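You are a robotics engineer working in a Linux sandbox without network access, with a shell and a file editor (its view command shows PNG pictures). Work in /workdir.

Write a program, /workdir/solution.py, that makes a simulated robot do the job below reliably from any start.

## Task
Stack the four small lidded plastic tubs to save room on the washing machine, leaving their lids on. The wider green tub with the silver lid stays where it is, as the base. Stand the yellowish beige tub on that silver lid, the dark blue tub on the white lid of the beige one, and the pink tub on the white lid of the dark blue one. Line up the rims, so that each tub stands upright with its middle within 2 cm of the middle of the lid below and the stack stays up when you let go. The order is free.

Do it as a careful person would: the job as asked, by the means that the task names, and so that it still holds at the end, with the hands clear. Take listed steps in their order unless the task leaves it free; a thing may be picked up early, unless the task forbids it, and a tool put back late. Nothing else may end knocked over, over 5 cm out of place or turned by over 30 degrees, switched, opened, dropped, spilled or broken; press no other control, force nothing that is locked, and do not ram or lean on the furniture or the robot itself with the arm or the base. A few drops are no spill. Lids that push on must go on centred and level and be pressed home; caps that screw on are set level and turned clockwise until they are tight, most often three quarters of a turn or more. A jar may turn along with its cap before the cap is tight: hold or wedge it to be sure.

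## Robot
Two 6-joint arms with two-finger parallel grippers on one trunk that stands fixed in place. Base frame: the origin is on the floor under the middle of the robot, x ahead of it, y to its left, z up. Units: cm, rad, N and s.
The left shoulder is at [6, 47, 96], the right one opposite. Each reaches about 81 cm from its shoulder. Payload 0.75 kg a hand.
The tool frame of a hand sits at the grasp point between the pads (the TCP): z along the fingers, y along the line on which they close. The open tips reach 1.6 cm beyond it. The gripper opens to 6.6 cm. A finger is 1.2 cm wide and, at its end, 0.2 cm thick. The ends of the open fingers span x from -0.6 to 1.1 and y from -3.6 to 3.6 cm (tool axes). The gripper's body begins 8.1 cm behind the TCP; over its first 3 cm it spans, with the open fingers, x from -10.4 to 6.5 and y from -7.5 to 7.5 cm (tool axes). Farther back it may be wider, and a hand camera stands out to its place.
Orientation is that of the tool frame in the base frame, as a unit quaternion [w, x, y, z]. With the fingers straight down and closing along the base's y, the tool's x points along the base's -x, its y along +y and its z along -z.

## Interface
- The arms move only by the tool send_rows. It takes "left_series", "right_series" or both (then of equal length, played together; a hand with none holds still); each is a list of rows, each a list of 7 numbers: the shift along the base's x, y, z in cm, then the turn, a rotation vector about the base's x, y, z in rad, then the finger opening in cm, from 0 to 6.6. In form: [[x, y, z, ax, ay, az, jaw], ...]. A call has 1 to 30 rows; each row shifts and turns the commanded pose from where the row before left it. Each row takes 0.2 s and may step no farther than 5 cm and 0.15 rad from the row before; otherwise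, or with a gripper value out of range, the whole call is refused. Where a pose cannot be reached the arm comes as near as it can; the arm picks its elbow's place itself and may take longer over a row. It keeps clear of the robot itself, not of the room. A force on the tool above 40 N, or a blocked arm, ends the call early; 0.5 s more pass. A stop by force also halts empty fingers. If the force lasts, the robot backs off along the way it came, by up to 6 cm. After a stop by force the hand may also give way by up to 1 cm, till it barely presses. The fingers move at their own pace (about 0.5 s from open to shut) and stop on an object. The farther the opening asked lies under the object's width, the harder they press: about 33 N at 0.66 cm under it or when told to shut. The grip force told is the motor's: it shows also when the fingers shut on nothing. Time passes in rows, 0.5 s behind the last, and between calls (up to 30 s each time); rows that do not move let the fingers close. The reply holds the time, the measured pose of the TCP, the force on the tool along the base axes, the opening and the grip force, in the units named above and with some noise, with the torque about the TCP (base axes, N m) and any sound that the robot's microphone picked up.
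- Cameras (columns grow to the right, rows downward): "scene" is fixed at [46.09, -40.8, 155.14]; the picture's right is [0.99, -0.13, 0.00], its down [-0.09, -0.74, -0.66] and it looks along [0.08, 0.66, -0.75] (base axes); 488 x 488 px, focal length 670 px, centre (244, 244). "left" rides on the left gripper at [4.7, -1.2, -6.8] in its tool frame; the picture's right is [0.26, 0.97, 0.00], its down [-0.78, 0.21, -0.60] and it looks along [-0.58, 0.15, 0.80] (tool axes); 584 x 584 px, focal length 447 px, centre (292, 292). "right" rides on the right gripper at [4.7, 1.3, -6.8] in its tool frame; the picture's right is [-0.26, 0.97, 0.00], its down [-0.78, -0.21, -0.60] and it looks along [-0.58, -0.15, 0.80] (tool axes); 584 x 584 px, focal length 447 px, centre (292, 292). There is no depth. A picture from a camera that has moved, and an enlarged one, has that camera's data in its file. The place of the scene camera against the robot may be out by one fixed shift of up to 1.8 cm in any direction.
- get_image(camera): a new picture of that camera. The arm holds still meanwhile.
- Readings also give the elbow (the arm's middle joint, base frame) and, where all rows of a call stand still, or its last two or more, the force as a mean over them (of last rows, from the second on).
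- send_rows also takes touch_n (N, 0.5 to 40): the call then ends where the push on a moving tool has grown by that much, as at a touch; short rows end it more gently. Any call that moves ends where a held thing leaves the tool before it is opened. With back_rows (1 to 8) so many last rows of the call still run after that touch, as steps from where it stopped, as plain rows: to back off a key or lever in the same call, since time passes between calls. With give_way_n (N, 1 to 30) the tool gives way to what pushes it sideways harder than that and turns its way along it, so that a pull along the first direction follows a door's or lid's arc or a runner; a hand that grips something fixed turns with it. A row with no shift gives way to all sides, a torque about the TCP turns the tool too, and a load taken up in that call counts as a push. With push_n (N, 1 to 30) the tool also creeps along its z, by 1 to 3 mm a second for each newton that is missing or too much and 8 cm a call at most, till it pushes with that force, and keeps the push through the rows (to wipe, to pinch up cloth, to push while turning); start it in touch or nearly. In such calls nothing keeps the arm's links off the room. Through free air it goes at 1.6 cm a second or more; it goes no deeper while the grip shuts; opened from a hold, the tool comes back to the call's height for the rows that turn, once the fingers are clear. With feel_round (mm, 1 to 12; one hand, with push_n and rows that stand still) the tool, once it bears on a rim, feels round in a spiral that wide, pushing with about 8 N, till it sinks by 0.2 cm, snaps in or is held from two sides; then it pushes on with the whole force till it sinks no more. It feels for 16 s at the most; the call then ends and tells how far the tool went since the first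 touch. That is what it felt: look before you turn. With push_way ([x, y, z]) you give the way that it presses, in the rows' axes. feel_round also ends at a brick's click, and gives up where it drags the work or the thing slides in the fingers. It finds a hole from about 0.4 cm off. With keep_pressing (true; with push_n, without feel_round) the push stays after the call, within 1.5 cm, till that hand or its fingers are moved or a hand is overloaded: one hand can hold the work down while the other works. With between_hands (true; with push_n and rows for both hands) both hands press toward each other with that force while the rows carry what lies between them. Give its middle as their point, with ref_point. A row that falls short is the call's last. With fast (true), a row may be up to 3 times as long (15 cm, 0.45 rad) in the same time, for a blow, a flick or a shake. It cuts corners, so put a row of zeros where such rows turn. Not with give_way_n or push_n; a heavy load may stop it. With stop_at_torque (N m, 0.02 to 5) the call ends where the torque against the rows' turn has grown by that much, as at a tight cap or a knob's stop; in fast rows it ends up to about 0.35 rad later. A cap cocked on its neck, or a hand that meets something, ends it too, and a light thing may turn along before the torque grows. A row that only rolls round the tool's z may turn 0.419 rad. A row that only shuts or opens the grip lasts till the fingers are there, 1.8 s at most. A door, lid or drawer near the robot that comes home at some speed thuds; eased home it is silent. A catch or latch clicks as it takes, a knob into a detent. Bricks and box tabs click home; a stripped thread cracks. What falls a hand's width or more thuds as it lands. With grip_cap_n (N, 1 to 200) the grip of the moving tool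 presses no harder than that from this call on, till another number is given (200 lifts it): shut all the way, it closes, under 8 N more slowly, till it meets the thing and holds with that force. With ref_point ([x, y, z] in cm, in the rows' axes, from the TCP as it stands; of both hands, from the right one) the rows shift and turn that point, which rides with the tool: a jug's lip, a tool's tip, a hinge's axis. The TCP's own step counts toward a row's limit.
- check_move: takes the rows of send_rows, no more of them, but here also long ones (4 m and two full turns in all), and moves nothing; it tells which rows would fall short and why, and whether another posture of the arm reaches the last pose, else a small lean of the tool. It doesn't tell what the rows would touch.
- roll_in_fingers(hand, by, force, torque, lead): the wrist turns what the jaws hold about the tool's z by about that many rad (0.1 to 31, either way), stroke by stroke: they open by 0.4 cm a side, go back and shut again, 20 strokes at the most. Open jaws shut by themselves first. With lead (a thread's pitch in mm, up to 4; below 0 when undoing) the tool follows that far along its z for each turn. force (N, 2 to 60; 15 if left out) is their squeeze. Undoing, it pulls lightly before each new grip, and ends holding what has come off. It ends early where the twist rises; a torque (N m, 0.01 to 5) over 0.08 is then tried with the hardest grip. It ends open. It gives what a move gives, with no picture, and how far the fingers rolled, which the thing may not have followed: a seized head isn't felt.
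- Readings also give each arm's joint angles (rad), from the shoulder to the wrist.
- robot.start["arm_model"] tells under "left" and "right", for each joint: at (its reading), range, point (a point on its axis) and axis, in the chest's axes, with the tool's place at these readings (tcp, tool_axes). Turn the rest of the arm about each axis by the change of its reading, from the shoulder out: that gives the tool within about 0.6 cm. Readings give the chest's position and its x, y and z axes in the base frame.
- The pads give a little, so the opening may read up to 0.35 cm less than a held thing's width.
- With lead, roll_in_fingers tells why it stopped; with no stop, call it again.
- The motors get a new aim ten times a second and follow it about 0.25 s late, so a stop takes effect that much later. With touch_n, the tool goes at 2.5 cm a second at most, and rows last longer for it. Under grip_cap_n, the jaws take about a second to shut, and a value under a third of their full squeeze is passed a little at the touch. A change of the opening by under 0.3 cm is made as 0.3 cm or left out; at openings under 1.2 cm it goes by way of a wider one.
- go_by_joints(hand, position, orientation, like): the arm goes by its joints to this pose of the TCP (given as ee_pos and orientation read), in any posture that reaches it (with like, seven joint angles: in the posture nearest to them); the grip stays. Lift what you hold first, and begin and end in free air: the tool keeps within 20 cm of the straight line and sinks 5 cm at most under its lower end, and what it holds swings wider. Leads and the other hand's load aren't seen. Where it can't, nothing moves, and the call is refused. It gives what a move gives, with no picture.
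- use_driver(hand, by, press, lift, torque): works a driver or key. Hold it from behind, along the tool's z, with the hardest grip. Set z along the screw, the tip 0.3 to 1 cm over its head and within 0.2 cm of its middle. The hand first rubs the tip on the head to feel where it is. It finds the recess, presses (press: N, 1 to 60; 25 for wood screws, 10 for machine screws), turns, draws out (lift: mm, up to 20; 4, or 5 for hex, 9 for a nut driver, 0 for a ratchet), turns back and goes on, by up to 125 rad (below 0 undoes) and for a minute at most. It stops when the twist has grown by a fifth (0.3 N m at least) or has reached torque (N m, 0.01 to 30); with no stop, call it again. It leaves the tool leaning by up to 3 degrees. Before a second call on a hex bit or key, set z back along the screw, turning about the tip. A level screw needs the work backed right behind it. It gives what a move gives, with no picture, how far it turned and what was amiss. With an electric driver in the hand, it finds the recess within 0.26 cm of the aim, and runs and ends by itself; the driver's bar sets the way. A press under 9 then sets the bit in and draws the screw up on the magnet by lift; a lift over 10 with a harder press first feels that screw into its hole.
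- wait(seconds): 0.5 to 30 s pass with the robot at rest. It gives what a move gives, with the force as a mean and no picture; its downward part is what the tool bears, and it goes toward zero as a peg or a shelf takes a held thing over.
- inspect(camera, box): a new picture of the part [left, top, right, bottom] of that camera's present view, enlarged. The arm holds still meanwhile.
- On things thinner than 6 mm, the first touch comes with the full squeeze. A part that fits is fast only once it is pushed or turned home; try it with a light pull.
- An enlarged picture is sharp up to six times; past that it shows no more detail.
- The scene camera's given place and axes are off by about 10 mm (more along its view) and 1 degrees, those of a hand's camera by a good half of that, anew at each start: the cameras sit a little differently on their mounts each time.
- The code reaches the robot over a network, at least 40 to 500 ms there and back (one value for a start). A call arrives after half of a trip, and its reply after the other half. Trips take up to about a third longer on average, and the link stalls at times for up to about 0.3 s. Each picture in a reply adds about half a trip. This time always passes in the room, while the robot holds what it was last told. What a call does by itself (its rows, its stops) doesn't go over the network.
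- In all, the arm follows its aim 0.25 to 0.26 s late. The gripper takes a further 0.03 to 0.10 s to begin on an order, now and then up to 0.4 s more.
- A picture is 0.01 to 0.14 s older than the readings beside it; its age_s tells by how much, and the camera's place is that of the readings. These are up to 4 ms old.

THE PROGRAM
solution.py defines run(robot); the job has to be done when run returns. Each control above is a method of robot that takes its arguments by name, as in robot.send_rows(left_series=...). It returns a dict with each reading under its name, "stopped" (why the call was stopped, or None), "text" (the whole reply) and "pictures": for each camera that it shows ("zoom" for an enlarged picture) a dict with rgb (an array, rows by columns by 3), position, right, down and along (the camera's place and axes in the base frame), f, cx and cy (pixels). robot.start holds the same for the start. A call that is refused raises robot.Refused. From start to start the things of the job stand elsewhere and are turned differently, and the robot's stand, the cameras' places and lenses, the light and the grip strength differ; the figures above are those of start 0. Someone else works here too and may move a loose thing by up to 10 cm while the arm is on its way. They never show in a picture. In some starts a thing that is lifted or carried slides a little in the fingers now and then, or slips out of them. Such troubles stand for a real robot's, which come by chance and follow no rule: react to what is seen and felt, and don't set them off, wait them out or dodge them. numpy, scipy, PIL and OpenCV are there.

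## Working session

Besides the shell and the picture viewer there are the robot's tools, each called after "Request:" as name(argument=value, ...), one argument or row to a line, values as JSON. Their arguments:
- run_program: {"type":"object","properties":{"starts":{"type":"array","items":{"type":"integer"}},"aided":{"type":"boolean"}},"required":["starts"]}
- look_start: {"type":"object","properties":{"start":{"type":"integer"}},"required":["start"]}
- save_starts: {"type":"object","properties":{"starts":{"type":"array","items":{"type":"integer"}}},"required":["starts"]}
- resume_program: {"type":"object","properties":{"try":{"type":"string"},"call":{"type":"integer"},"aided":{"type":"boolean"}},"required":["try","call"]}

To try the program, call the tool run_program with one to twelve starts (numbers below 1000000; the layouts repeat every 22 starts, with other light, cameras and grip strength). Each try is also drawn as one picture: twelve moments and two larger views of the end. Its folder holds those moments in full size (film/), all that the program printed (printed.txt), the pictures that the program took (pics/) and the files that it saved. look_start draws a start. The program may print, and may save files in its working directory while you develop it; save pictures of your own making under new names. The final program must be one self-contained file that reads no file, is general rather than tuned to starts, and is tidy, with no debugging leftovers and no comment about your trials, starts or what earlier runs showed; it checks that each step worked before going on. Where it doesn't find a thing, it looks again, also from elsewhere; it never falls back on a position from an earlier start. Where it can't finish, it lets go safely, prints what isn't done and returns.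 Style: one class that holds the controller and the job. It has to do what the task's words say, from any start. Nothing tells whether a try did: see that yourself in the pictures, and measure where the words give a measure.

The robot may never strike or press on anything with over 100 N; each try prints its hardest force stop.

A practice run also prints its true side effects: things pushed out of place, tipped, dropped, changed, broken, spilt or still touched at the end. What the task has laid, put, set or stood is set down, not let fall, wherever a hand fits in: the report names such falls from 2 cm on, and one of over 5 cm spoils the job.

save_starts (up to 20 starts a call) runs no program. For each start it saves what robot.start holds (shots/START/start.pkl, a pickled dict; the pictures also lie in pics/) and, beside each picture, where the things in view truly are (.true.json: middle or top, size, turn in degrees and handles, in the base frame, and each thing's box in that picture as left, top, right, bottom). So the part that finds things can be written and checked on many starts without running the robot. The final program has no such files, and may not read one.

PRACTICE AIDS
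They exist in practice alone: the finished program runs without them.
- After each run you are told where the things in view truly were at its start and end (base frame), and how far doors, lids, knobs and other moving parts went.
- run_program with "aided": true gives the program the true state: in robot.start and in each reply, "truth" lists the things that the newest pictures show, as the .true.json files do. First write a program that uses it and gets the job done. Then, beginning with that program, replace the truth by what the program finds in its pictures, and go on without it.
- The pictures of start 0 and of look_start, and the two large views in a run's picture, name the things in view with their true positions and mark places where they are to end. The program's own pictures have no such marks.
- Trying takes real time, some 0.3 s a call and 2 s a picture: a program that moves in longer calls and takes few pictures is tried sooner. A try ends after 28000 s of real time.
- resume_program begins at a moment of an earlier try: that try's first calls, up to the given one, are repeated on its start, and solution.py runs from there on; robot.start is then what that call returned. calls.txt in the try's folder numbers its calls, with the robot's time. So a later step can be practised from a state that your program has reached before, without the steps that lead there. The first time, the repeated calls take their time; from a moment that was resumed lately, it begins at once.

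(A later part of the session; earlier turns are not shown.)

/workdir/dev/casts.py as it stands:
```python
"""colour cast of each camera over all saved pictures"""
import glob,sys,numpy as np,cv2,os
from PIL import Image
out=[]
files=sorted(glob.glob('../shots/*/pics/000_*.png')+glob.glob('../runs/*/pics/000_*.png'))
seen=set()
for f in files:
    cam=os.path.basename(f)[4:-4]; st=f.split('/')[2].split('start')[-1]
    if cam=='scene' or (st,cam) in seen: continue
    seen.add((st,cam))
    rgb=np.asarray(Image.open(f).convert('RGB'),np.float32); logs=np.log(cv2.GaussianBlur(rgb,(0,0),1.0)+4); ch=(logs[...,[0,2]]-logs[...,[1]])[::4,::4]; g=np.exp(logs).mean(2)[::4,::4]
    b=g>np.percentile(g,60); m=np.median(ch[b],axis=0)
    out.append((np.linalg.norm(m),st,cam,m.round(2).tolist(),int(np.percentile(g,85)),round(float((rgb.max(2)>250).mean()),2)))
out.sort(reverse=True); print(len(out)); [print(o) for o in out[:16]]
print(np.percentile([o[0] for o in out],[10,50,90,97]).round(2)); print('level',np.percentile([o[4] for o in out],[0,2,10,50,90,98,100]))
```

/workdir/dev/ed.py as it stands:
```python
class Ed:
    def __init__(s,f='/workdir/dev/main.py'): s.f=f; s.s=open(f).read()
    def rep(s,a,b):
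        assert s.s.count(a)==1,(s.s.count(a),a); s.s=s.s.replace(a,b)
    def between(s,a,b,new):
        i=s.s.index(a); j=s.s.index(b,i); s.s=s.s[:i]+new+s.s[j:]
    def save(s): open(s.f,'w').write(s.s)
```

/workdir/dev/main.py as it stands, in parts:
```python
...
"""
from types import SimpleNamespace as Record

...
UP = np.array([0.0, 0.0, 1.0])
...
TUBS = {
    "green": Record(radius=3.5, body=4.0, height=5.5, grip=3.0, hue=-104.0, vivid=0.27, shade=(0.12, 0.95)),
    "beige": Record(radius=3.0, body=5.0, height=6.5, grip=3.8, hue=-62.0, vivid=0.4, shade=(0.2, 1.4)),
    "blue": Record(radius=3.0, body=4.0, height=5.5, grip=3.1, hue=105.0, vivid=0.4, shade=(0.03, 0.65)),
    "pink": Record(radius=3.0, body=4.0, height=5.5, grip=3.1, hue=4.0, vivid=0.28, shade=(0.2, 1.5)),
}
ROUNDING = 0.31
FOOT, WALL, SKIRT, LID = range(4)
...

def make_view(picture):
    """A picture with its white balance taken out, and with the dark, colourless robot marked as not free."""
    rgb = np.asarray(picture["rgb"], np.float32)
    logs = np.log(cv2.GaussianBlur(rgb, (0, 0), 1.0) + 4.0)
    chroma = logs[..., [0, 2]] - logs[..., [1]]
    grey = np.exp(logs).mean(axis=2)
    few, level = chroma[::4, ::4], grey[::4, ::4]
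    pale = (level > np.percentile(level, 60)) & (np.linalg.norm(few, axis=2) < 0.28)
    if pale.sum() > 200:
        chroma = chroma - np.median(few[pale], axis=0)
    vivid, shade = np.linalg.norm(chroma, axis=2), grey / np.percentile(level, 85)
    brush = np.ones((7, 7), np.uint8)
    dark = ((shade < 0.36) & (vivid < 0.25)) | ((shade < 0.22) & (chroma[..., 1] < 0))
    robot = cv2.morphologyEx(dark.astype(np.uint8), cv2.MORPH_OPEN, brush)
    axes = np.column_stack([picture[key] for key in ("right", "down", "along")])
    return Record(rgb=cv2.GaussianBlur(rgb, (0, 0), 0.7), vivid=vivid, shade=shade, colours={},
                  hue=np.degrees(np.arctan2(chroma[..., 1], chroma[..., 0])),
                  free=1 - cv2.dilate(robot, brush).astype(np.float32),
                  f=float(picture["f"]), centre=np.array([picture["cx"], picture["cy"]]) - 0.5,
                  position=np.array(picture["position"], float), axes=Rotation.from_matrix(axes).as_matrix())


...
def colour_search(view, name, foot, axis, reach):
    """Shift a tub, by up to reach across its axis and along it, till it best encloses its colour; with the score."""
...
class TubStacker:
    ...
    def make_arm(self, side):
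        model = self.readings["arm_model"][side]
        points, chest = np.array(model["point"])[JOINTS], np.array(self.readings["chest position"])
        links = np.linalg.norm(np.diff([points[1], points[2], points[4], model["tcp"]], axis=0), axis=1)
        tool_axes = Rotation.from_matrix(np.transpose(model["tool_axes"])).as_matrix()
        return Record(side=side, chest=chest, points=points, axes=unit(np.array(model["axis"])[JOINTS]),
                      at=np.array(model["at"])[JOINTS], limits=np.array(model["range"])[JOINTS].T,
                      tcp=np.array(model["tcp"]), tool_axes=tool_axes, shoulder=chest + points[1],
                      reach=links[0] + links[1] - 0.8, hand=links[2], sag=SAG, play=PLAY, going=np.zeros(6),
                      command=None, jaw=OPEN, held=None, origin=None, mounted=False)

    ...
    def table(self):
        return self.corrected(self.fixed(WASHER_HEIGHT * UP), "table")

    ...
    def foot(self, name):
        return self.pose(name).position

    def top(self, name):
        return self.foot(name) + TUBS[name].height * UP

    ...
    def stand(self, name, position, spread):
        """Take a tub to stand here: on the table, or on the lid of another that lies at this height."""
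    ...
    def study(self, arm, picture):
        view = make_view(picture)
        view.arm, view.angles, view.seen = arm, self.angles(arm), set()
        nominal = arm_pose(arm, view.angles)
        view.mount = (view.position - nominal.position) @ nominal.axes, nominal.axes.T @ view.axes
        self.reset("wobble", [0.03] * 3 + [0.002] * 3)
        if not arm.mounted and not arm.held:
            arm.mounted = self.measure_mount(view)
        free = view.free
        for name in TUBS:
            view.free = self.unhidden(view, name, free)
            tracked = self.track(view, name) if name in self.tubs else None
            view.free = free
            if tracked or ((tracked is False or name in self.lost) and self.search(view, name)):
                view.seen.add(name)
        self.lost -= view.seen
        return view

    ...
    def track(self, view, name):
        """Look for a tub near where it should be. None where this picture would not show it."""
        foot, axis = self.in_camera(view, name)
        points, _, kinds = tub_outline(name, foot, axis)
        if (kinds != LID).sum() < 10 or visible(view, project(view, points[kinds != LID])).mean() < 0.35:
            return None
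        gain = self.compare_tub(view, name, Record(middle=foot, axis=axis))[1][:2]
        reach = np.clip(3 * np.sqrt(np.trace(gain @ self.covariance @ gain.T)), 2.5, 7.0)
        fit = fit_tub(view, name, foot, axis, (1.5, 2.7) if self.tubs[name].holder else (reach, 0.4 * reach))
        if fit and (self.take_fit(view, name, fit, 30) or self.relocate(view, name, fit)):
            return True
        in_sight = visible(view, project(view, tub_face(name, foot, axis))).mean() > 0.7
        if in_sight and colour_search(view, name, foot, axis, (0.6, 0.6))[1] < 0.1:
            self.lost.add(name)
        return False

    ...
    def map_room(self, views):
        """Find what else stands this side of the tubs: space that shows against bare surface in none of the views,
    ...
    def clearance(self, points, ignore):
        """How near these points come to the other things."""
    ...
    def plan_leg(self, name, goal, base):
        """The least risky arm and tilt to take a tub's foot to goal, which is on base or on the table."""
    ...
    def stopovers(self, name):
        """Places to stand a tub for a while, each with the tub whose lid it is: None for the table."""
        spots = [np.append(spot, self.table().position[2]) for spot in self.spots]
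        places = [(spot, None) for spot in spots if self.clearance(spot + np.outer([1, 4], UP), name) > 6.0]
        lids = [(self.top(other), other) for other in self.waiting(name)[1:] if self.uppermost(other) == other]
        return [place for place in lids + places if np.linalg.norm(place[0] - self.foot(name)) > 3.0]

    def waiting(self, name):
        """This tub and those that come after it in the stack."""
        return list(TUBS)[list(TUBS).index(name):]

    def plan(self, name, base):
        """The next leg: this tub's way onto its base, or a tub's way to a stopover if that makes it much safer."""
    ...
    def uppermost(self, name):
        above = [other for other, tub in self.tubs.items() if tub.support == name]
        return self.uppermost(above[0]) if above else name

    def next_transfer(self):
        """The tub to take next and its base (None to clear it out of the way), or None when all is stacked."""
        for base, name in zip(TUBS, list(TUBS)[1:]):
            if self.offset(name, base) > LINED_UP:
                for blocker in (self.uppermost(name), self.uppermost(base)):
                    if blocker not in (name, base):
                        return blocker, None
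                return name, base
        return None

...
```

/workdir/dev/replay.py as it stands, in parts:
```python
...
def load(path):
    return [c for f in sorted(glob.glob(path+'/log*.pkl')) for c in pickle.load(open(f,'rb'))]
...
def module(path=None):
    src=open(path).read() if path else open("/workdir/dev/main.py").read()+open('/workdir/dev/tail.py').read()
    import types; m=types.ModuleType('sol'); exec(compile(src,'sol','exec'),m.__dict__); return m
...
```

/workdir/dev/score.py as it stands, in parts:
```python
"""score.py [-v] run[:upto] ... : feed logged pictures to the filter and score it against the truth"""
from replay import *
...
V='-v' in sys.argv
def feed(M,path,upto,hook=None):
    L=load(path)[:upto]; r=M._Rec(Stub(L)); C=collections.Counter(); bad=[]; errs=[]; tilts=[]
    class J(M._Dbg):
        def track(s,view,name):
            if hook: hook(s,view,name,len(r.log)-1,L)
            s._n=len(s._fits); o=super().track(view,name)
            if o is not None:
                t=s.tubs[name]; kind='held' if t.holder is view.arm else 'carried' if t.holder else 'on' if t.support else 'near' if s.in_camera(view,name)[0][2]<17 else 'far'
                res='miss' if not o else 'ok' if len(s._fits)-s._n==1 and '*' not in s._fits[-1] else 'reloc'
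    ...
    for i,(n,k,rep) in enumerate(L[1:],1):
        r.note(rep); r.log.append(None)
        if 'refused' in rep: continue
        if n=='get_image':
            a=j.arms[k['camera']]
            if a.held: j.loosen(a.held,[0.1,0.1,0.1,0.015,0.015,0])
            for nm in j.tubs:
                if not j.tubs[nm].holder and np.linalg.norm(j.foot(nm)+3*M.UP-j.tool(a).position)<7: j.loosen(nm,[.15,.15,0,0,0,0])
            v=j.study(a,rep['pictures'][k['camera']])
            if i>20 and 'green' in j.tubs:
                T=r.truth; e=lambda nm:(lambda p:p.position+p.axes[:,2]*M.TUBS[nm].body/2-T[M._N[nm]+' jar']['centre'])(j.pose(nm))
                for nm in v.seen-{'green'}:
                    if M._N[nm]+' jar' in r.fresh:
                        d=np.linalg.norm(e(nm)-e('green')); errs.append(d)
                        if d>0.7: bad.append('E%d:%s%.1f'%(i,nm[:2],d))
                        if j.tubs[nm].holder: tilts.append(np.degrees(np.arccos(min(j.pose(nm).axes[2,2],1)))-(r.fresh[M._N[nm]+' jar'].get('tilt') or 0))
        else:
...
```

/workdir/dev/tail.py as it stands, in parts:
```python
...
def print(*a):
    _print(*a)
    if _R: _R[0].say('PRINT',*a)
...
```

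View /workdir/dev/a.png

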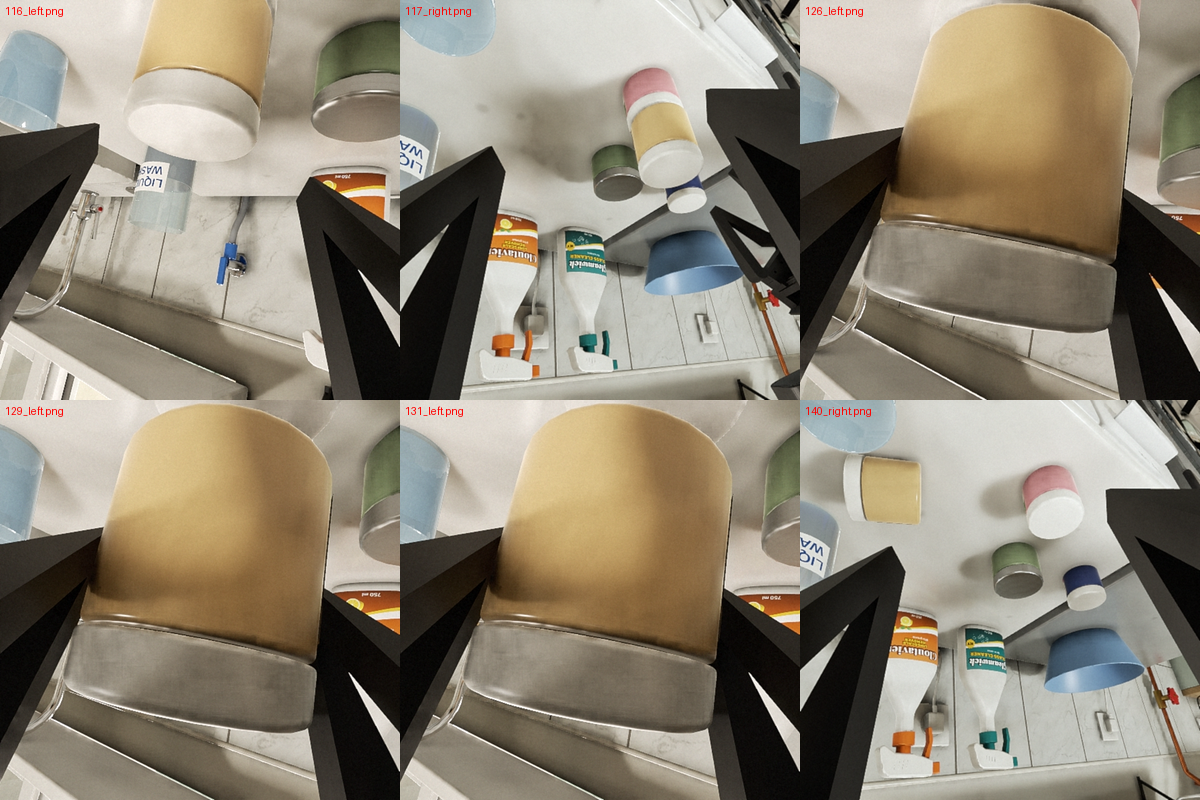

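```bash
cd /workdir/dev; export OMP_NUM_THREADS=1 OPENBLAS_NUM_THREADS=1; nproc; cat > plansim.py <<'E'
"""plansim.py [shift_x shift_y]: the planner's sequence on each layout, with true places"""
from replay import *
from multiprocessing import Pool
from scipy import ndimage
import time
G={0:(64.3,3),1:(57,-3.9),2:(52.8,8),3:(57,-1.1),4:(57,-.5),5:(57,6.8),6:(65.5,-7),7:(63.1,13),8:(57,7.3),9:(57,7.2),10:(57.3,3),11:(62.1,-7),12:(57,-1.6),13:(57,8.5),14:(52.1,3),15:(62,-.7),16:(52.9,8),17:(57,8.9),18:(64.9,3),19:(61.6,3),20:(64.5,3)}
SH=np.array([float(a) for a in sys.argv[1:3]] or [0,0])
def one(k):
    M=module('/workdir/dev/main.py'); st=pickle.load(open('../shots/%d/start.pkl'%k,'rb'))
    class R: start=st
    j=M.TubStacker(R); g=np.array(G[k])+SH
    for n,d in (('green',(0,0)),('beige',(-2,-13)),('blue',(-2,13)),('pink',(-12,-5))): j.stand(n,np.append(g+d,85),.1)
    j.lost=set(); j.map_room([]); cells=j.room.corner+np.moveaxis(np.indices(j.room.distance.shape),0,-1)
    solid=(np.linalg.norm(cells[...,:2]-(g+(-12.4,-26)),axis=-1)<4)&(cells[...,2]<93)
    j.room.distance=ndimage.distance_transform_edt(~solid)-.3; out=[]; t=time.time()
    for _ in range(9):
        tr=j.next_transfer()
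        if not tr: break
        l=j.plan(*tr)
        if l.risk>12: out.append('NONE %.1f'%l.risk); break
        out.append('%s>%s %s%d r%.1f'%(l.name[:2],(l.base or '')[:2] or str(np.round(l.goal[:2]).astype(int).tolist()),l.arm.side[0],round(np.degrees(l.tilt)),l.risk))
        j.stand(l.name,l.goal,.1); j.detours[tr[0]]+=(l.name,l.base)!=tr
    return '%2d %s %.0fs '%(k,G[k],time.time()-t)+'; '.join(out)
if __name__=='__main__':
    with Pool(2) as p:
        for o in p.imap(one,sorted(G)): print(o)
E
python plansim.py; cp main.py main_v4.py; python - <<'E'
from ed import Ed
e=Ed()
e.between('    def stopovers(self, name):','    def waiting(self, name):','''    def stopovers(self, name):
        """Free places on the table to stand a tub for a while."""
        spots = [np.append(spot, self.table().position[2]) for spot in self.spots]
        return [spot for spot in spots if np.linalg.norm(spot - self.foot(name)) > 3.0
                and self.clearance(spot + np.outer([1, 4], UP), name) > 6.0]

''')
e.rep("legs = [self.plan_leg(name, place, None) for place, support in self.stopovers(name) if not support]","legs = [self.plan_leg(name, place, None) for place in self.stopovers(name)]")
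e.rep("for place, support in self.stopovers(mover):","for place in self.stopovers(mover):")
e.rep("risk + (1.5 if support else 0.5)","risk + 0.5")
e.rep("leg = self.plan_leg(mover, place, support)","leg = self.plan_leg(mover, place, None)")
e.save()
E
sed -n '/def stopovers/,/the job/p' main.py | head -20; echo; python plansim.py | grep -E '\[|NONE|r[3-9]\.'
```

```text
1
 0 (64.3, 3) 1s be>pi r35 r2.6; be>gr l59 r1.5; bl>be l59 r2.1; pi>bl l65 r2.7
 1 (57, -3.9) 0s be>gr r35 r1.4; bl>be l59 r1.9; pi>bl r56 r1.5
 2 (52.8, 8) 5s pi>[41, 9] l41 r1.0; be>gr l44 r1.3; bl>be l53 r1.5; pi>bl l53 r1.5
 3 (57, -1.1) 3s be>[57, -11] r29 r1.0; be>gr r44 r1.3; bl>be l59 r1.6; pi>bl r59 r1.7
 4 (57, -0.5) 0s be>gr r38 r2.4; bl>be l56 r1.6; pi>bl r59 r1.8
 5 (57, 6.8) 4s be>pi r29 r1.3; be>gr l41 r1.0; bl>be l53 r1.5; pi>bl l53 r1.5
 6 (65.5, -7) 1s be>gr r47 r2.3; bl>[54, 6] l50 r1.0; bl>be r59 r1.9; pi>bl r59 r2.3
 7 (63.1, 13) 5s pi>[51, 14] l41 r1.0; be>gr l50 r3.9; bl>be l53 r1.5; pi>bl l56 r1.5
 8 (57, 7.3) 4s be>pi r35 r1.2; be>gr l41 r1.0; bl>be l53 r1.5; pi>bl l53 r1.5
 9 (57, 7.2) 4s be>pi r35 r1.2; be>gr l41 r1.0; bl>be l53 r1.5; pi>bl l53 r1.5
10 (57.3, 3) 3s be>pi r29 r1.0; be>gr l44 r1.0; bl>be l53 r1.5; pi>bl l56 r1.6
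11 (62.1, -7) 2s be>gr r38 r1.6; bl>[50, 6] l41 r1.0; bl>be r56 r1.5; pi>bl r59 r1.7
12 (57, -1.6) 0s be>gr r38 r2.2; bl>be l59 r1.6; pi>bl r59 r1.6
13 (57, 8.5) 4s be>pi r35 r1.3; be>gr l41 r1.0; bl>be l53 r1.5; pi>bl l53 r1.5
14 (52.1, 3) 0s be>gr r35 r2.4; bl>be l53 r1.5; pi>bl l53 r1.5
15 (62, -0.7) 2s be>pi r35 r1.2; be>gr r59 r1.4; bl>be l59 r2.2; pi>bl r62 r2.4
16 (52.9, 8) 5s pi>[41, 9] l41 r1.0; be>gr l44 r1.3; bl>be l53 r1.5; pi>bl l53 r1.5
17 (57, 8.9) 4s pi>[45, 10] l41 r1.0; be>gr l47 r2.3; bl>be l53 r1.5; pi>bl l53 r1.5
18 (64.9, 3) 1s be>pi r44 r2.9; be>gr l59 r1.6; bl>be l59 r2.2; pi>bl l65 r2.7
19 (61.6, 3) 2s be>pi r35 r1.3; be>gr l56 r1.1; bl>be l59 r1.7; pi>bl l59 r2.1
20 (64.5, 3) 1s be>pi r35 r2.7; be>gr l59 r1.5; bl>be l59 r2.2; pi>bl l65 r2.7
    def stopovers(self, name):
        """Free places on the table to stand a tub for a while."""
        spots = [np.append(spot, self.table().position[2]) for spot in self.spots]
        return [spot for spot in spots if np.linalg.norm(spot - self.foot(name)) > 3.0
                and self.clearance(spot + np.outer([1, 4], UP), name) > 6.0]

    def waiting(self, name):
        """This tub and those that come after it in the stack."""
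        return list(TUBS)[list(TUBS).index(name):]

    def plan(self, name, base):
        """The next leg: this tub's way onto its base, or a tub's way to a stopover if that makes it much safer."""
        if base is None:
            legs = [self.plan_leg(name, place, None) for place in self.stopovers(name)]
            return min(legs, key=lambda leg: leg.risk, default=Record(risk=np.inf))
        best = self.plan_leg(name, self.top(base), base)
        least = best.risk - self.detours[name]
        for mover in [other for other in self.waiting(name) if self.uppermost(other) == other and least > 2.8]:
            tub, home = self.tubs[mover], self.tubs[mover].position
            for place in self.stopovers(mover):

 0 (64.3, 3) 1s be>[52, 7] r44 r6.7; be>gr l59 r1.5; bl>be l59 r2.1; pi>bl l65 r2.7
 2 (52.8, 8) 5s pi>[41, 9] l41 r1.0; be>gr l44 r1.3; bl>be l53 r1.5; pi>bl l53 r1.5
 3 (57, -1.1) 3s be>[57, -11] r29 r1.0; be>gr r44 r1.3; bl>be l59 r1.6; pi>bl r59 r1.7
 5 (57, 6.8) 6s pi>[45, 8] l41 r1.0; be>gr l50 r3.9; bl>be l53 r1.5; pi>bl l53 r1.5
 6 (65.5, -7) 1s be>gr r47 r2.3; bl>[54, 6] l50 r1.0; bl>be r59 r1.9; pi>bl r59 r2.3
 7 (63.1, 13) 4s pi>[51, 14] l41 r1.0; be>gr l50 r3.9; bl>be l53 r1.5; pi>bl l56 r1.5
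 8 (57, 7.3) 3s pi>[45, 9] l41 r1.0; be>gr l47 r3.1; bl>be l53 r1.5; pi>bl l53 r1.5
 9 (57, 7.2) 3s pi>[45, 9] l41 r1.0; be>gr l47 r3.2; bl>be l53 r1.5; pi>bl l53 r1.5
10 (57.3, 3) 3s be>[57, -7] r35 r1.2; be>gr r47 r2.3; bl>be l53 r1.5; pi>bl l56 r1.6
11 (62.1, -7) 1s be>gr r38 r1.6; bl>[50, 6] l41 r1.0; bl>be r56 r1.5; pi>bl r59 r1.7
13 (57, 8.5) 3s pi>[45, 10] l41 r1.0; be>gr l47 r2.5; bl>be l53 r1.5; pi>bl l53 r1.5
15 (62, -0.7) 2s be>[62, -11] r35 r1.3; be>gr r50 r3.3; bl>be l59 r2.2; pi>bl r62 r2.4
16 (52.9, 8) 4s pi>[41, 9] l41 r1.0; be>gr l44 r1.3; bl>be l53 r1.5; pi>bl l53 r1.5
17 (57, 8.9) 3s pi>[45, 10] l41 r1.0; be>gr l47 r2.3; bl>be l53 r1.5; pi>bl l53 r1.5
18 (64.9, 3) 1s be>[53, 7] r44 r7.7; be>gr l59 r1.6; bl>be l59 r2.2; pi>bl l65 r2.7
19 (61.6, 3) 3s be>[62, -7] r35 r1.7; be>gr r59 r3.8; bl>be l59 r1.7; pi>bl l59 r2.1
20 (64.5, 3) 1s be>[52, 7] r44 r7.0; be>gr l59 r1.5; bl>be l59 r2.2; pi>bl l65 r2.7
```

Request:
save_starts(
  starts=[5020,5021,5022,5023,5024,5025,5026,5027,5028,5029,5030,5031,5032,5033,5034,5035,5036,5037,5038,5039],
)

```text
shots/5020: start.pkl, pics/000_scene.true.json, pics/000_right.true.json, pics/000_left.true.json
shots/5021: start.pkl, pics/000_scene.true.json, pics/000_right.true.json, pics/000_left.true.json
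shots/5022: start.pkl, pics/000_scene.true.json, pics/000_right.true.json, pics/000_left.true.json
shots/5023: start.pkl, pics/000_scene.true.json, pics/000_right.true.json, pics/000_left.true.json
shots/5024: start.pkl, pics/000_scene.true.json, pics/000_right.true.json, pics/000_left.true.json
shots/5025: start.pkl, pics/000_scene.true.json, pics/000_right.true.json, pics/000_left.true.json
shots/5026: start.pkl, pics/000_scene.true.json, pics/000_right.true.json, pics/000_left.true.json
shots/5027: start.pkl, pics/000_scene.true.json, pics/000_right.true.json, pics/000_left.true.json
shots/5028: start.pkl, pics/000_scene.true.json, pics/000_right.true.json, pics/000_left.true.json
shots/5029: start.pkl, pics/000_scene.true.json, pics/000_right.true.json, pics/000_left.true.json
shots/5030: start.pkl, pics/000_scene.true.json, pics/000_right.true.json, pics/000_left.true.json
shots/5031: start.pkl, pics/000_scene.true.json, pics/000_right.true.json, pics/000_left.true.json
shots/5032: start.pkl, pics/000_scene.true.json, pics/000_right.true.json, pics/000_left.true.json
shots/5033: start.pkl, pics/000_scene.true.json, pics/000_right.true.json, pics/000_left.true.json
shots/5034: start.pkl, pics/000_scene.true.json, pics/000_right.true.json, pics/000_left.true.json
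shots/5035: start.pkl, pics/000_scene.true.json, pics/000_right.true.json, pics/000_left.true.json
shots/5036: start.pkl, pics/000_scene.true.json, pics/000_right.true.json, pics/000_left.true.json
shots/5037: start.pkl, pics/000_scene.true.json, pics/000_right.true.json, pics/000_left.true.json
shots/5038: start.pkl, pics/000_scene.true.json, pics/000_right.true.json, pics/000_left.true.json
shots/5039: start.pkl, pics/000_scene.true.json, pics/000_right.true.json, pics/000_left.true.json
```

Request:
save_starts(
  starts=[5040,5041,5042,5043,5044,5045,5046,5047,5048,5049,5050,5051,5052,5053,5054,5055,5056,5057,5058,5059],
)

```text
shots/5040: start.pkl, pics/000_scene.true.json, pics/000_right.true.json, pics/000_left.true.json
shots/5041: start.pkl, pics/000_scene.true.json, pics/000_right.true.json, pics/000_left.true.json
shots/5042: start.pkl, pics/000_scene.true.json, pics/000_right.true.json, pics/000_left.true.json
shots/5043: start.pkl, pics/000_scene.true.json, pics/000_right.true.json, pics/000_left.true.json
shots/5044: start.pkl, pics/000_scene.true.json, pics/000_right.true.json, pics/000_left.true.json
shots/5045: start.pkl, pics/000_scene.true.json, pics/000_right.true.json, pics/000_left.true.json
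shots/5046: start.pkl, pics/000_scene.true.json, pics/000_right.true.json, pics/000_left.true.json
shots/5047: start.pkl, pics/000_scene.true.json, pics/000_right.true.json, pics/000_left.true.json
shots/5048: start.pkl, pics/000_scene.true.json, pics/000_right.true.json, pics/000_left.true.json
shots/5049: start.pkl, pics/000_scene.true.json, pics/000_right.true.json, pics/000_left.true.json
shots/5050: start.pkl, pics/000_scene.true.json, pics/000_right.true.json, pics/000_left.true.json
shots/5051: start.pkl, pics/000_scene.true.json, pics/000_right.true.json, pics/000_left.true.json
shots/5052: start.pkl, pics/000_scene.true.json, pics/000_right.true.json, pics/000_left.true.json
shots/5053: start.pkl, pics/000_scene.true.json, pics/000_right.true.json, pics/000_left.true.json
shots/5054: start.pkl, pics/000_scene.true.json, pics/000_right.true.json, pics/000_left.true.json
shots/5055: start.pkl, pics/000_scene.true.json, pics/000_right.true.json, pics/000_left.true.json
shots/5056: start.pkl, pics/000_scene.true.json, pics/000_right.true.json, pics/000_left.true.json
shots/5057: start.pkl, pics/000_scene.true.json, pics/000_right.true.json, pics/000_left.true.json
shots/5058: start.pkl, pics/000_scene.true.json, pics/000_right.true.json, pics/000_left.true.json
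shots/5059: start.pkl, pics/000_scene.true.json, pics/000_right.true.json, pics/000_left.true.json
```

Request:
save_starts(
  starts=[5060,5061,5062,5063,5064,5065,5066,5067,5068,5069,5070,5071,5072,5073,5074,5075,5076,5077,5078,5079],
)

```text
shots/5060: start.pkl, pics/000_scene.true.json, pics/000_right.true.json, pics/000_left.true.json
shots/5061: start.pkl, pics/000_scene.true.json, pics/000_right.true.json, pics/000_left.true.json
shots/5062: start.pkl, pics/000_scene.true.json, pics/000_right.true.json, pics/000_left.true.json
shots/5063: start.pkl, pics/000_scene.true.json, pics/000_right.true.json, pics/000_left.true.json
shots/5064: start.pkl, pics/000_scene.true.json, pics/000_right.true.json, pics/000_left.true.json
shots/5065: start.pkl, pics/000_scene.true.json, pics/000_right.true.json, pics/000_left.true.json
shots/5066: start.pkl, pics/000_scene.true.json, pics/000_right.true.json, pics/000_left.true.json
shots/5067: start.pkl, pics/000_scene.true.json, pics/000_right.true.json, pics/000_left.true.json
shots/5068: start.pkl, pics/000_scene.true.json, pics/000_right.true.json, pics/000_left.true.json
shots/5069: start.pkl, pics/000_scene.true.json, pics/000_right.true.json, pics/000_left.true.json
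shots/5070: start.pkl, pics/000_scene.true.json, pics/000_right.true.json, pics/000_left.true.json
shots/5071: start.pkl, pics/000_scene.true.json, pics/000_right.true.json, pics/000_left.true.json
shots/5072: start.pkl, pics/000_scene.true.json, pics/000_right.true.json, pics/000_left.true.json
shots/5073: start.pkl, pics/000_scene.true.json, pics/000_right.true.json, pics/000_left.true.json
shots/5074: start.pkl, pics/000_scene.true.json, pics/000_right.true.json, pics/000_left.true.json
shots/5075: start.pkl, pics/000_scene.true.json, pics/000_right.true.json, pics/000_left.true.json
shots/5076: start.pkl, pics/000_scene.true.json, pics/000_right.true.json, pics/000_left.true.json
shots/5077: start.pkl, pics/000_scene.true.json, pics/000_right.true.json, pics/000_left.true.json
shots/5078: start.pkl, pics/000_scene.true.json, pics/000_right.true.json, pics/000_left.true.json
shots/5079: start.pkl, pics/000_scene.true.json, pics/000_right.true.json, pics/000_left.true.json
```

Request:
save_starts(
  starts=[5080,5081,5082,5083,5084,5085,5086,5087,5088,5089,5090,5091,5092,5093,5094,5095,5096,5097,5098,5099],
)

```text
shots/5080: start.pkl, pics/000_scene.true.json, pics/000_right.true.json, pics/000_left.true.json
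shots/5081: start.pkl, pics/000_scene.true.json, pics/000_right.true.json, pics/000_left.true.json
shots/5082: start.pkl, pics/000_scene.true.json, pics/000_right.true.json, pics/000_left.true.json
shots/5083: start.pkl, pics/000_scene.true.json, pics/000_right.true.json, pics/000_left.true.json
shots/5084: start.pkl, pics/000_scene.true.json, pics/000_right.true.json, pics/000_left.true.json
shots/5085: start.pkl, pics/000_scene.true.json, pics/000_right.true.json, pics/000_left.true.json
shots/5086: start.pkl, pics/000_scene.true.json, pics/000_right.true.json, pics/000_left.true.json
shots/5087: start.pkl, pics/000_scene.true.json, pics/000_right.true.json, pics/000_left.true.json
shots/5088: start.pkl, pics/000_scene.true.json, pics/000_right.true.json, pics/000_left.true.json
shots/5089: start.pkl, pics/000_scene.true.json, pics/000_right.true.json, pics/000_left.true.json
shots/5090: start.pkl, pics/000_scene.true.json, pics/000_right.true.json, pics/000_left.true.json
shots/5091: start.pkl, pics/000_scene.true.json, pics/000_right.true.json, pics/000_left.true.json
shots/5092: start.pkl, pics/000_scene.true.json, pics/000_right.true.json, pics/000_left.true.json
shots/5093: start.pkl, pics/000_scene.true.json, pics/000_right.true.json, pics/000_left.true.json
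shots/5094: start.pkl, pics/000_scene.true.json, pics/000_right.true.json, pics/000_left.true.json
shots/5095: start.pkl, pics/000_scene.true.json, pics/000_right.true.json, pics/000_left.true.json
shots/5096: start.pkl, pics/000_scene.true.json, pics/000_right.true.json, pics/000_left.true.json
shots/5097: start.pkl, pics/000_scene.true.json, pics/000_right.true.json, pics/000_left.true.json
shots/5098: start.pkl, pics/000_scene.true.json, pics/000_right.true.json, pics/000_left.true.json
shots/5099: start.pkl, pics/000_scene.true.json, pics/000_right.true.json, pics/000_left.true.json
```

```bash
cd /workdir/dev; export OMP_NUM_THREADS=1 OPENBLAS_NUM_THREADS=1; python - <<'E'
from ed import Ed
e=Ed()
e.between('    def waiting(self, name):','    # ------------------------------------------------------------ the job','''    def plan_route(self, route, name, base, limit):
        """The first leg and the whole risk, if below limit, of standing tubs elsewhere before this one is stacked."""
        tubs, legs, risk = dict(self.tubs), [], 1.5 * len(route) + 1
        for mover, place, support in [*((*stop, None) for stop in route), (name, self.top(base), base)]:
            if risk < limit:
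                legs.append(self.plan_leg(mover, place, support))
                risk += legs[-1].risk - 1
                position = self.tubs[mover].position + place - self.foot(mover)
                self.tubs[mover] = Record(**{**vars(tubs[mover]), "position": position})
        self.tubs = tubs
        return (legs[0], risk) if risk < limit else None

    def plan(self, name, base):
        """The next leg: this tub's way onto its base, or a tub's way to a stopover if that makes it much safer.

        The tub may also stop over in the place of another that has been stood aside."""
        if base is None:
            legs = [self.plan_leg(name, place, None) for place in self.stopovers(name)]
            return min(legs, key=lambda leg: leg.risk, default=Record(risk=np.inf))
        best = self.plan_leg(name, self.top(base), base)
        least = best.risk - self.detours[name] - 0.3
        movers = [other for other in list(TUBS)[list(TUBS).index(name):] if self.uppermost(other) == other]
        routes = [[(mover, place)] for mover in movers for place in self.stopovers(mover)]
        routes += [[(mover, place), (name, self.foot(mover))] for (mover, place), in routes
                   if mover != name and not self.tubs[mover].support]
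        for route in routes:
            best, least = self.plan_route(route, name, base, least) or (best, least)
        return best

''')
e.save()
E
python plansim.py;  python casts.py | cut -c1-90 | sed -e 's/np.float32//'
```

```text
 0 (64.3, 3) 9s pi>[52, 16] l41 r1.0; be>[52, -2] r35 r2.3; be>gr l59 r1.5; pi>[52, -2] l41 r1.0; bl>be l59 r2.1; pi>bl l65 r2.7
 1 (57, -3.9) 0s be>gr r35 r1.4; bl>be l59 r1.9; pi>bl r56 r1.5
 2 (52.8, 8) 4s pi>[41, 9] l41 r1.0; be>gr l44 r1.3; bl>be l53 r1.5; pi>bl l53 r1.5
 3 (57, -1.1) 3s be>gr r44 r3.0; bl>be l59 r1.6; pi>bl r59 r1.7
 4 (57, -0.5) 0s be>gr r38 r2.4; bl>be l56 r1.6; pi>bl r59 r1.8
 5 (57, 6.8) 15s pi>[45, 17] l41 r1.0; be>[45, 2] r29 r1.0; be>gr l41 r1.0; pi>[45, 2] l41 r1.0; bl>be l53 r1.5; pi>bl l53 r1.5
 6 (65.5, -7) 2s be>gr r47 r2.3; bl>[54, 6] l50 r1.0; bl>be r59 r1.9; pi>bl r59 r2.3
 7 (63.1, 13) 7s pi>[51, 14] l41 r1.0; be>gr l50 r3.9; bl>be l53 r1.5; pi>bl l56 r1.5
 8 (57, 7.3) 10s pi>[45, 17] l41 r1.0; be>gr l47 r3.1; pi>[45, 2] l41 r1.0; bl>be l53 r1.5; pi>bl l53 r1.5
 9 (57, 7.2) 10s pi>[45, 17] l41 r1.0; be>gr l47 r3.2; pi>[45, 2] l41 r1.0; bl>be l53 r1.5; pi>bl l53 r1.5
10 (57.3, 3) 5s be>[57, -7] r35 r1.2; be>gr r47 r2.3; bl>be l53 r1.5; pi>bl l56 r1.6
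11 (62.1, -7) 3s be>gr r38 r1.6; bl>[50, 6] l41 r1.0; bl>be r56 r1.5; pi>bl r59 r1.7
12 (57, -1.6) 0s be>gr r38 r2.2; bl>be l59 r1.6; pi>bl r59 r1.6
13 (57, 8.5) 4s pi>[45, 10] l41 r1.0; be>gr l47 r2.5; bl>be l53 r1.5; pi>bl l53 r1.5
14 (52.1, 3) 0s be>gr r35 r2.4; bl>be l53 r1.5; pi>bl l53 r1.5
15 (62, -0.7) 7s pi>[50, 4] r41 r1.0; be>[50, -6] r29 r1.0; be>gr r59 r1.4; bl>be l59 r2.2; pi>bl r62 r2.4
16 (52.9, 8) 4s pi>[41, 9] l41 r1.0; be>gr l44 r1.3; bl>be l53 r1.5; pi>bl l53 r1.5
17 (57, 8.9) 4s pi>[45, 10] l41 r1.0; be>gr l47 r2.3; bl>be l53 r1.5; pi>bl l53 r1.5
18 (64.9, 3) 9s pi>[53, 16] l41 r1.0; be>[53, -2] r35 r2.6; be>gr l59 r1.6; pi>[53, -2] l41 r1.0; bl>be l59 r2.2; pi>bl l65 r2.7
19 (61.6, 3) 10s pi>[50, 16] l41 r1.0; be>[50, -2] r35 r1.2; be>gr l56 r1.1; pi>[50, -2] l41 r1.0; bl>be l59 r1.7; pi>bl l59 r2.1
20 (64.5, 3) 10s pi>[52, 16] l41 r1.0; be>[52, -2] r35 r2.4; be>gr l59 r1.5; pi>[52, -2] l41 r1.0; bl>be l59 r2.2; pi>bl l65 r2.7
372
((0.53546923), '48211', 'left', [0.44999998807907104, -0.28999999165534973], 176
((0.22673476), '16', 'right', [0.17000000178813934, -0.15000000596046448], 209, 
((0.21455951), '21', 'left', [0.1599999964237213, -0.14000000059604645], 199, 0.
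((0.17381321), '2207', 'left', [0.10999999940395355, -0.12999999523162842], 166,
((0.16722424), '28', 'right', [0.09000000357627869, -0.14000000059604645], 183, 
((0.16697818), '5029', 'right', [0.10000000149011612, -0.14000000059604645], 217
((0.16602947), '29', 'left', [0.019999999552965164, -0.1599999964237213], 174, 0
((0.16592169), '2219', 'right', [0.12999999523162842, -0.10000000149011612], 166
((0.15869305), '5017', 'right', [0.07999999821186066, -0.14000000059604645], 171
((0.14684795), '611953', 'right', [0.07000000029802322, -0.12999999523162842], 2
((0.14300366), '5030', 'right', [0.07999999821186066, -0.11999999731779099], 177
((0.14283298), '39', 'left', [0.07000000029802322, -0.11999999731779099], 190, 0
((0.13993858), '2209', 'right', [0.07999999821186066, -0.10999999940395355], 184
((0.13874981), '5018', 'left', [0.07999999821186066, -0.11999999731779099], 184,
((0.13826746), '5065', 'left', [0.07000000029802322, -0.11999999731779099], 161,
((0.13769503), '2210', 'right', [0.029999999329447746, -0.12999999523162842], 16
[0.04 0.07 0.12 0.14]
level [155. 165. 176. 198. 220. 239. 258.]
```

```bash
cd /workdir/dev; export OMP_NUM_THREADS=1 OPENBLAS_NUM_THREADS=1; python - <<'E'
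from ed import Ed
e=Ed()
e.between('    def plan_route(self','    # ------------------------------------------------------------ the job','''    def route_risk(self, stops, pairs, limit):
        """The risk of standing tubs at stopovers and then stacking these pairs, counted no farther than limit.

        The later pairs count only so much, as they can have stopovers of their own."""
        steps = [(name, place, None) for name, place in stops] + [(name, None, base) for base, name in pairs]
        tubs, risk = dict(self.tubs), len(steps) + 0.5 * len(stops)
        for count, (name, place, base) in enumerate(steps):
            if risk >= limit:
                break
            goal = self.top(base) if base else place
            risk += min(self.plan_leg(name, goal, base).risk, 3.5 if count > len(stops) else np.inf) - 1
            self.tubs[name] = copy(self.tubs[name])
            self.tubs[name].position = self.tubs[name].position + goal - self.foot(name)
        self.tubs = tubs
        return risk

    def plan(self, name, base):
        """The next leg: this tub's way onto its base, or a tub's way to a stopover if that makes it much safer.

        This tub may also stop over in the place of another that has been stood aside."""
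        if base is None:
            legs = [self.plan_leg(name, place, None) for place in self.stopovers(name)]
            return min(legs, key=lambda leg: leg.risk, default=Record(risk=np.inf))
        best, pairs = self.plan_leg(name, self.top(base), base), STACK[STACK.index((base, name)):]
        bonus = 0.3 + 0.5 * self.detours[name]
        if best.risk - bonus > 2.5:
            least = self.route_risk([], pairs, np.inf) - bonus
            stops = [(tub, place) for _, tub in pairs if self.uppermost(tub) == tub for place in self.stopovers(tub)]
            relays = [[(tub, place), (name, self.foot(tub))] for tub, place in stops
                      if tub != name and not self.tubs[tub].support]
            for route in [[stop] for stop in stops] + relays:
                risk = self.route_risk(route, pairs, least)
                if risk < least:
                    best, least = self.plan_leg(*route[0], None), risk
        return best

''')
e.rep("from types import SimpleNamespace as Record","from copy import copy\nfrom types import SimpleNamespace as Record")
e.rep("ROUNDING = 0.31","STACK = list(zip(TUBS, list(TUBS)[1:]))\nROUNDING = 0.31")
e.save()
s=open('main.py').read()
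s=s.replace("for base, name in zip(TUBS, list(TUBS)[1:])","for base, name in STACK")
open('main.py','w').write(s)
E
grep -n "STACK" main.py; python plansim.py
```

```text
26:STACK = list(zip(TUBS, list(TUBS)[1:]))
922:        best, pairs = self.plan_leg(name, self.top(base), base), STACK[STACK.index((base, name)):]
964:        for base, name in STACK:
1133:        for base, name in STACK:
1143:                    offsets = (f"{self.offset(name, base):.1f}" for base, name in STACK)
 0 (64.3, 3) 14s pi>[52, 16] l41 r1.0; be>[52, -2] r35 r2.3; be>gr l59 r1.5; pi>[52, -2] l41 r1.0; bl>be l59 r2.1; pi>bl l65 r2.7
 1 (57, -3.9) 0s be>gr r35 r1.4; bl>be l59 r1.9; pi>bl r56 r1.5
 2 (52.8, 8) 6s pi>[41, 9] l41 r1.0; be>gr l44 r1.3; bl>be l53 r1.5; pi>bl l53 r1.5
 3 (57, -1.1) 6s be>gr r44 r3.0; bl>be l59 r1.6; pi>bl r59 r1.7
 4 (57, -0.5) 0s be>gr r38 r2.4; bl>be l56 r1.6; pi>bl r59 r1.8
 5 (57, 6.8) 15s pi>[45, 11] l41 r1.0; be>[45, -3] r29 r1.0; be>gr l41 r1.0; bl>be l53 r1.5; pi>bl l53 r1.5
 6 (65.5, -7) 4s be>gr r47 r2.3; bl>[54, 6] l50 r1.0; bl>be r59 r1.9; pi>bl r59 r2.3
 7 (63.1, 13) 10s pi>[51, 14] l41 r1.0; be>gr l50 r3.9; bl>be l53 r1.5; pi>bl l56 r1.5
 8 (57, 7.3) 10s pi>[45, 9] l41 r1.0; be>gr l47 r3.1; bl>be l53 r1.5; pi>bl l53 r1.5
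 9 (57, 7.2) 9s pi>[45, 9] l41 r1.0; be>gr l47 r3.2; bl>be l53 r1.5; pi>bl l53 r1.5
10 (57.3, 3) 8s be>[57, -7] r35 r1.2; be>gr r47 r2.3; bl>be l53 r1.5; pi>bl l56 r1.6
11 (62.1, -7) 3s be>gr r38 r1.6; bl>[50, 6] l41 r1.0; bl>be r56 r1.5; pi>bl r59 r1.7
12 (57, -1.6) 0s be>gr r38 r2.2; bl>be l59 r1.6; pi>bl r59 r1.6
13 (57, 8.5) 9s pi>[45, 10] l41 r1.0; be>gr l47 r2.5; bl>be l53 r1.5; pi>bl l53 r1.5
14 (52.1, 3) 0s be>gr r35 r2.4; bl>be l53 r1.5; pi>bl l53 r1.5
15 (62, -0.7) 11s pi>[50, 4] r41 r1.0; be>[50, -6] r29 r1.0; be>gr r59 r1.4; bl>be l59 r2.2; pi>bl r62 r2.4
16 (52.9, 8) 6s pi>[41, 9] l41 r1.0; be>gr l44 r1.3; bl>be l53 r1.5; pi>bl l53 r1.5
17 (57, 8.9) 8s pi>[45, 10] l41 r1.0; be>gr l47 r2.3; bl>be l53 r1.5; pi>bl l53 r1.5
18 (64.9, 3) 14s pi>[53, 16] l41 r1.0; be>[53, -2] r35 r2.6; be>gr l59 r1.6; pi>[53, -2] l41 r1.0; bl>be l59 r2.2; pi>bl l65 r2.7
19 (61.6, 3) 10s pi>[50, 7] l41 r1.0; be>[50, -7] r35 r1.2; be>gr l44 r1.7; bl>be l59 r1.7; pi>bl l59 r2.1
20 (64.5, 3) 15s pi>[52, 16] l41 r1.0; be>[52, -2] r35 r2.4; be>gr l59 r1.5; pi>[52, -2] l41 r1.0; bl>be l59 r2.2; pi>bl l65 r2.7
```

```bash
cd /workdir/dev; python - <<'E'
import numpy as np,cv2
from PIL import Image
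for f in ('../runs/019_start48211/pics/041_left.png','../runs/019_start48211/pics/005_left.png','../runs/019_start48211/pics/042_right.png'):
    rgb=np.asarray(Image.open(f).convert('RGB'),np.float32); b=cv2.GaussianBlur(rgb,(0,0),1.5); logs=np.log(b+4); ch=logs[...,[0,2]]-logs[...,[1]]
    print(f[-13:])
    for lo,hi in ((3,10),(10,20),(20,40),(40,70),(70,100),(100,130),(130,160),(160,190),(190,220),(220,256)):
        m=(b[...,1]>=lo)&(b[...,1]<hi)
        if m.sum()>300: print('  G',lo,hi,m.sum(),np.median(b[m],axis=0).round(0),np.median(ch[m],axis=0).round(2))
E
```

```text
/041_left.png
  G 3 10 19301 [14.  5.  3.] [ 0.7  -0.31]
  G 10 20 13434 [33. 15.  7.] [ 0.68 -0.5 ]
  G 20 40 29236 [49. 26. 16.] [ 0.58 -0.4 ]
  G 40 70 18860 [100.  58.  38.] [ 0.53 -0.37]
  G 70 100 40903 [142.  84.  57.] [ 0.51 -0.36]
  G 100 130 50671 [185. 112.  80.] [ 0.48 -0.31]
  G 130 160 76688 [240. 150. 110.] [ 0.46 -0.3 ]
  G 160 190 70473 [254. 175. 134.] [ 0.36 -0.27]
  G 190 220 16410 [254. 195. 151.] [ 0.26 -0.25]
  G 220 256 1714 [254. 224. 178.] [ 0.12 -0.22]
/005_left.png
  G 3 10 20752 [17.  6.  3.] [ 0.72 -0.36]
  G 10 20 28186 [32. 14.  7.] [ 0.68 -0.52]
  G 20 40 28274 [50. 25. 15.] [ 0.61 -0.43]
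  G 40 70 27394 [104.  59.  40.] [ 0.53 -0.36]
  G 70 100 64262 [146.  86.  60.] [ 0.49 -0.33]
  G 100 130 57812 [183. 113.  81.] [ 0.47 -0.31]
  G 130 160 47570 [237. 148. 109.] [ 0.46 -0.3 ]
  G 160 190 49716 [254. 173. 130.] [ 0.37 -0.27]
  G 190 220 16300 [254. 196. 152.] [ 0.25 -0.25]
  G 220 256 501 [254. 222. 175.] [ 0.14 -0.23]
042_right.png
  G 3 10 8780 [9. 8. 7.] [ 0.08 -0.07]
  G 10 20 10672 [19. 16. 14.] [ 0.14 -0.13]
  G 20 40 21588 [26. 23. 20.] [ 0.11 -0.1 ]
  G 40 70 39455 [56. 53. 49.] [ 0.07 -0.06]
  G 70 100 40431 [95. 88. 79.] [ 0.08 -0.11]
  G 100 130 45596 [123. 113. 103.] [ 0.08 -0.09]
  G 130 160 95522 [156. 146. 137.] [ 0.06 -0.07]
  G 160 190 73832 [184. 176. 168.] [ 0.04 -0.04]
  G 190 220 3478 [199. 193. 187.] [ 0.03 -0.03]
```

```bash
cd /workdir/dev; export OMP_NUM_THREADS=1 OPENBLAS_NUM_THREADS=1; python - <<'E'
from ed import Ed
e=Ed()
e.between('def make_view(picture):','    brush = np.ones((7, 7), np.uint8)','''def make_view(picture, usual_cast):
    """A picture with its colour cast taken out, and with the dark, colourless robot marked as not free.

    The cast is that of the bright surfaces; once the camera's usual cast is known, of those that come near it."""
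    rgb = np.asarray(picture["rgb"], np.float32)
    smooth = cv2.GaussianBlur(rgb, (0, 0), 1.0) + 4.0
    chroma, grey = np.log(smooth[..., [0, 2]] / smooth[..., [1]]), smooth.mean(axis=2)
    few, level = chroma[::4, ::4], grey[::4, ::4]
    unclipped = smooth[::4, ::4].max(axis=2) < 254
    pale = few[unclipped & (level >= np.percentile(level[unclipped], 60))]
    if usual_cast is not None:
        pale = pale[np.linalg.norm(pale - usual_cast, axis=1) < 0.22]
    cast = np.median(pale, axis=0) if usual_cast is None or len(pale) > 200 else usual_cast
    chroma = chroma - cast
    vivid, shade = np.linalg.norm(chroma, axis=2), grey / np.percentile(level, 85)
''')
e.rep("vivid=vivid, shade=shade, colours={},","cast=cast, vivid=vivid, shade=shade, colours={},")
e.rep("        view = make_view(picture)\n","        view = make_view(picture, arm.cast)\n        arm.cast = view.cast if arm.cast is None else arm.cast\n")
e.rep("origin=None, mounted=False)","origin=None, mounted=False, cast=None, missed={})")
e.rep('''        if in_sight and colour_search(view, name, foot, axis, (0.6, 0.6))[1] < 0.1:
            self.lost.add(name)
''','''        missed_here = np.linalg.norm(view.arm.missed.get(name, np.inf) - self.foot(name)) < 1.5
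        if in_sight and not missed_here and colour_search(view, name, foot, axis, (0.6, 0.6))[1] < 0.1:
            view.arm.missed[name] = self.foot(name)
            self.lost.add(name)
''')
e.rep('''        """Look for a tub near where it should be. None where this picture would not show it."""''','''        """Look for a tub near where it should be. None where this picture would not show it.

        A tub counts as lost when a camera misses its colour, unless that camera has missed it there before."""''')
e.save()
s=open('score.py').read()
s=s.replace("            v=j.study(a,rep['pictures'][k['camera']])","            v=j.study(a,warp(rep['pictures'][k['camera']]))")
s=s.replace("def feed(","""def warp(p):
    g=os.environ.get('CAST'); 
    if not g: return p
    r,gg,b,blur,noise=map(float,g.split(',')); x=p['rgb'].astype(np.float32)*(r,gg,b)
    if blur: x=cv2.GaussianBlur(x,(0,0),blur)
    if noise: x=x+np.random.RandomState(0).randn(*x.shape)*noise
    return {**p,'rgb':np.clip(x,0,255).astype(np.uint8)}
def feed(""").replace("Pool(2)","Pool(1)")
open('score.py','w').write(s)
E
python score.py -v 020_start48211:62 020_start31337 020_start999983 2>&1 | cut -c1-420; grep -E 'look left' /tmp/tr_020_start48211.txt | head -6 | cut -c1-300
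```

```text
020_start48211 5s far 69/0/0 near 4/0/0 on 0/0/0 held 0/0/0 carried 0/0/0 | err med 0.10 p95 0.12 tilt rms 0.0
     
020_start31337 13s far 93/0/1 near 17/0/0 on 33/0/0 held 24/0/0 carried 12/0/0 | err med 0.09 p95 0.32 tilt rms 0.7
     98:grf
020_start999983 13s far 89/0/0 near 20/0/0 on 38/0/0 held 24/0/0 carried 12/0/0 | err med 0.08 p95 0.20 tilt rms 0.7
     
[4] look left beige[52.2, -7.6, 84.6] e[-2.8, -1.8, -0.4]; blue[53.9, 18.2, 84.6] e[-1.2, -2.0, -0.4]; green[55.0, 5.2, 84.6] e[-2.0, -2.0, -0.4]; pink[42.8, 0.9, 84.6] e[-2.2, -1.3, -0.4] | gr*(0.77 0.95 1.00 d0.37 a4.3) be*(0.68 0.92 0.79 d0.16 a2.5) bl*(0.64 0.98 1.00 d0.21 a2.0) pi*(0.82 0.90 0.
[6] look left beige e[-1.9, -1.8, -0.5]; blue e[-1.0, -1.9, -0.5]; green e[-1.5, -1.9, -0.5]; pink[43.4, 0.6, 84.5] | gr(0.88 0.95 1.00 d0.73 a0.6) be(0.71 0.79 1.00 d0.11 a0.5) bl(0.73 0.96 1.00 d0.17 a1.1) pi(0.74 0.95 1.00 d0.10 a0.8) 
[8] look left blue e[-1.1, -2.0, -0.4]; green e[-1.5, -2.1, -0.4] | gr(0.92 0.96 0.59 d0.24 a1.2) bl(0.75 0.97 1.00 d0.27 a1.3) 
[11] look left beige e[-1.8, -2.0, -0.4]; blue e[-1.1, -2.0, -0.4]; green e[-1.4, -2.0, -0.4]; pink e[-1.6, -1.8, -0.4] | gr(0.91 0.98 1.00 d0.20 a0.2) be(0.70 0.90 0.84 d0.18 a0.4) bl(0.79 0.98 1.00 d0.07 a1.0) pi(0.88 0.97 0.72 d0.27 a0.2) 
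[26] look left beige e[-0.3, -0.3, -0.3]; blue e[-0.2, -0.2, -0.3]; green e[-0.3, -0.2, -0.3]; pink e[-0.3, -0.2, -0.2] | gr(0.91 0.97 1.00 d0.30 a0.4) be(0.88 0.94 0.75 d0.23 a1.6) bl(0.90 1.00 0.81 d0.18 a0.9) pi(0.93 0.97 1.00 d0.06 a0.1) 
[32] look left beige e[-0.5, -0.4, -0.2]; blue e[-0.3, -0.3, -0.2]; green e[-0.4, -0.3, -0.2]; pink e[-0.4, -0.3, -0.2] | gr(0.90 0.96 1.00 d0.06 a1.1) be(0.84 0.93 0.90 d0.09 a0.7) bl(0.77 0.98 1.00 d0.04 a0.9) pi(0.94 1.00 0.68 d0.22 a0.2) 
```

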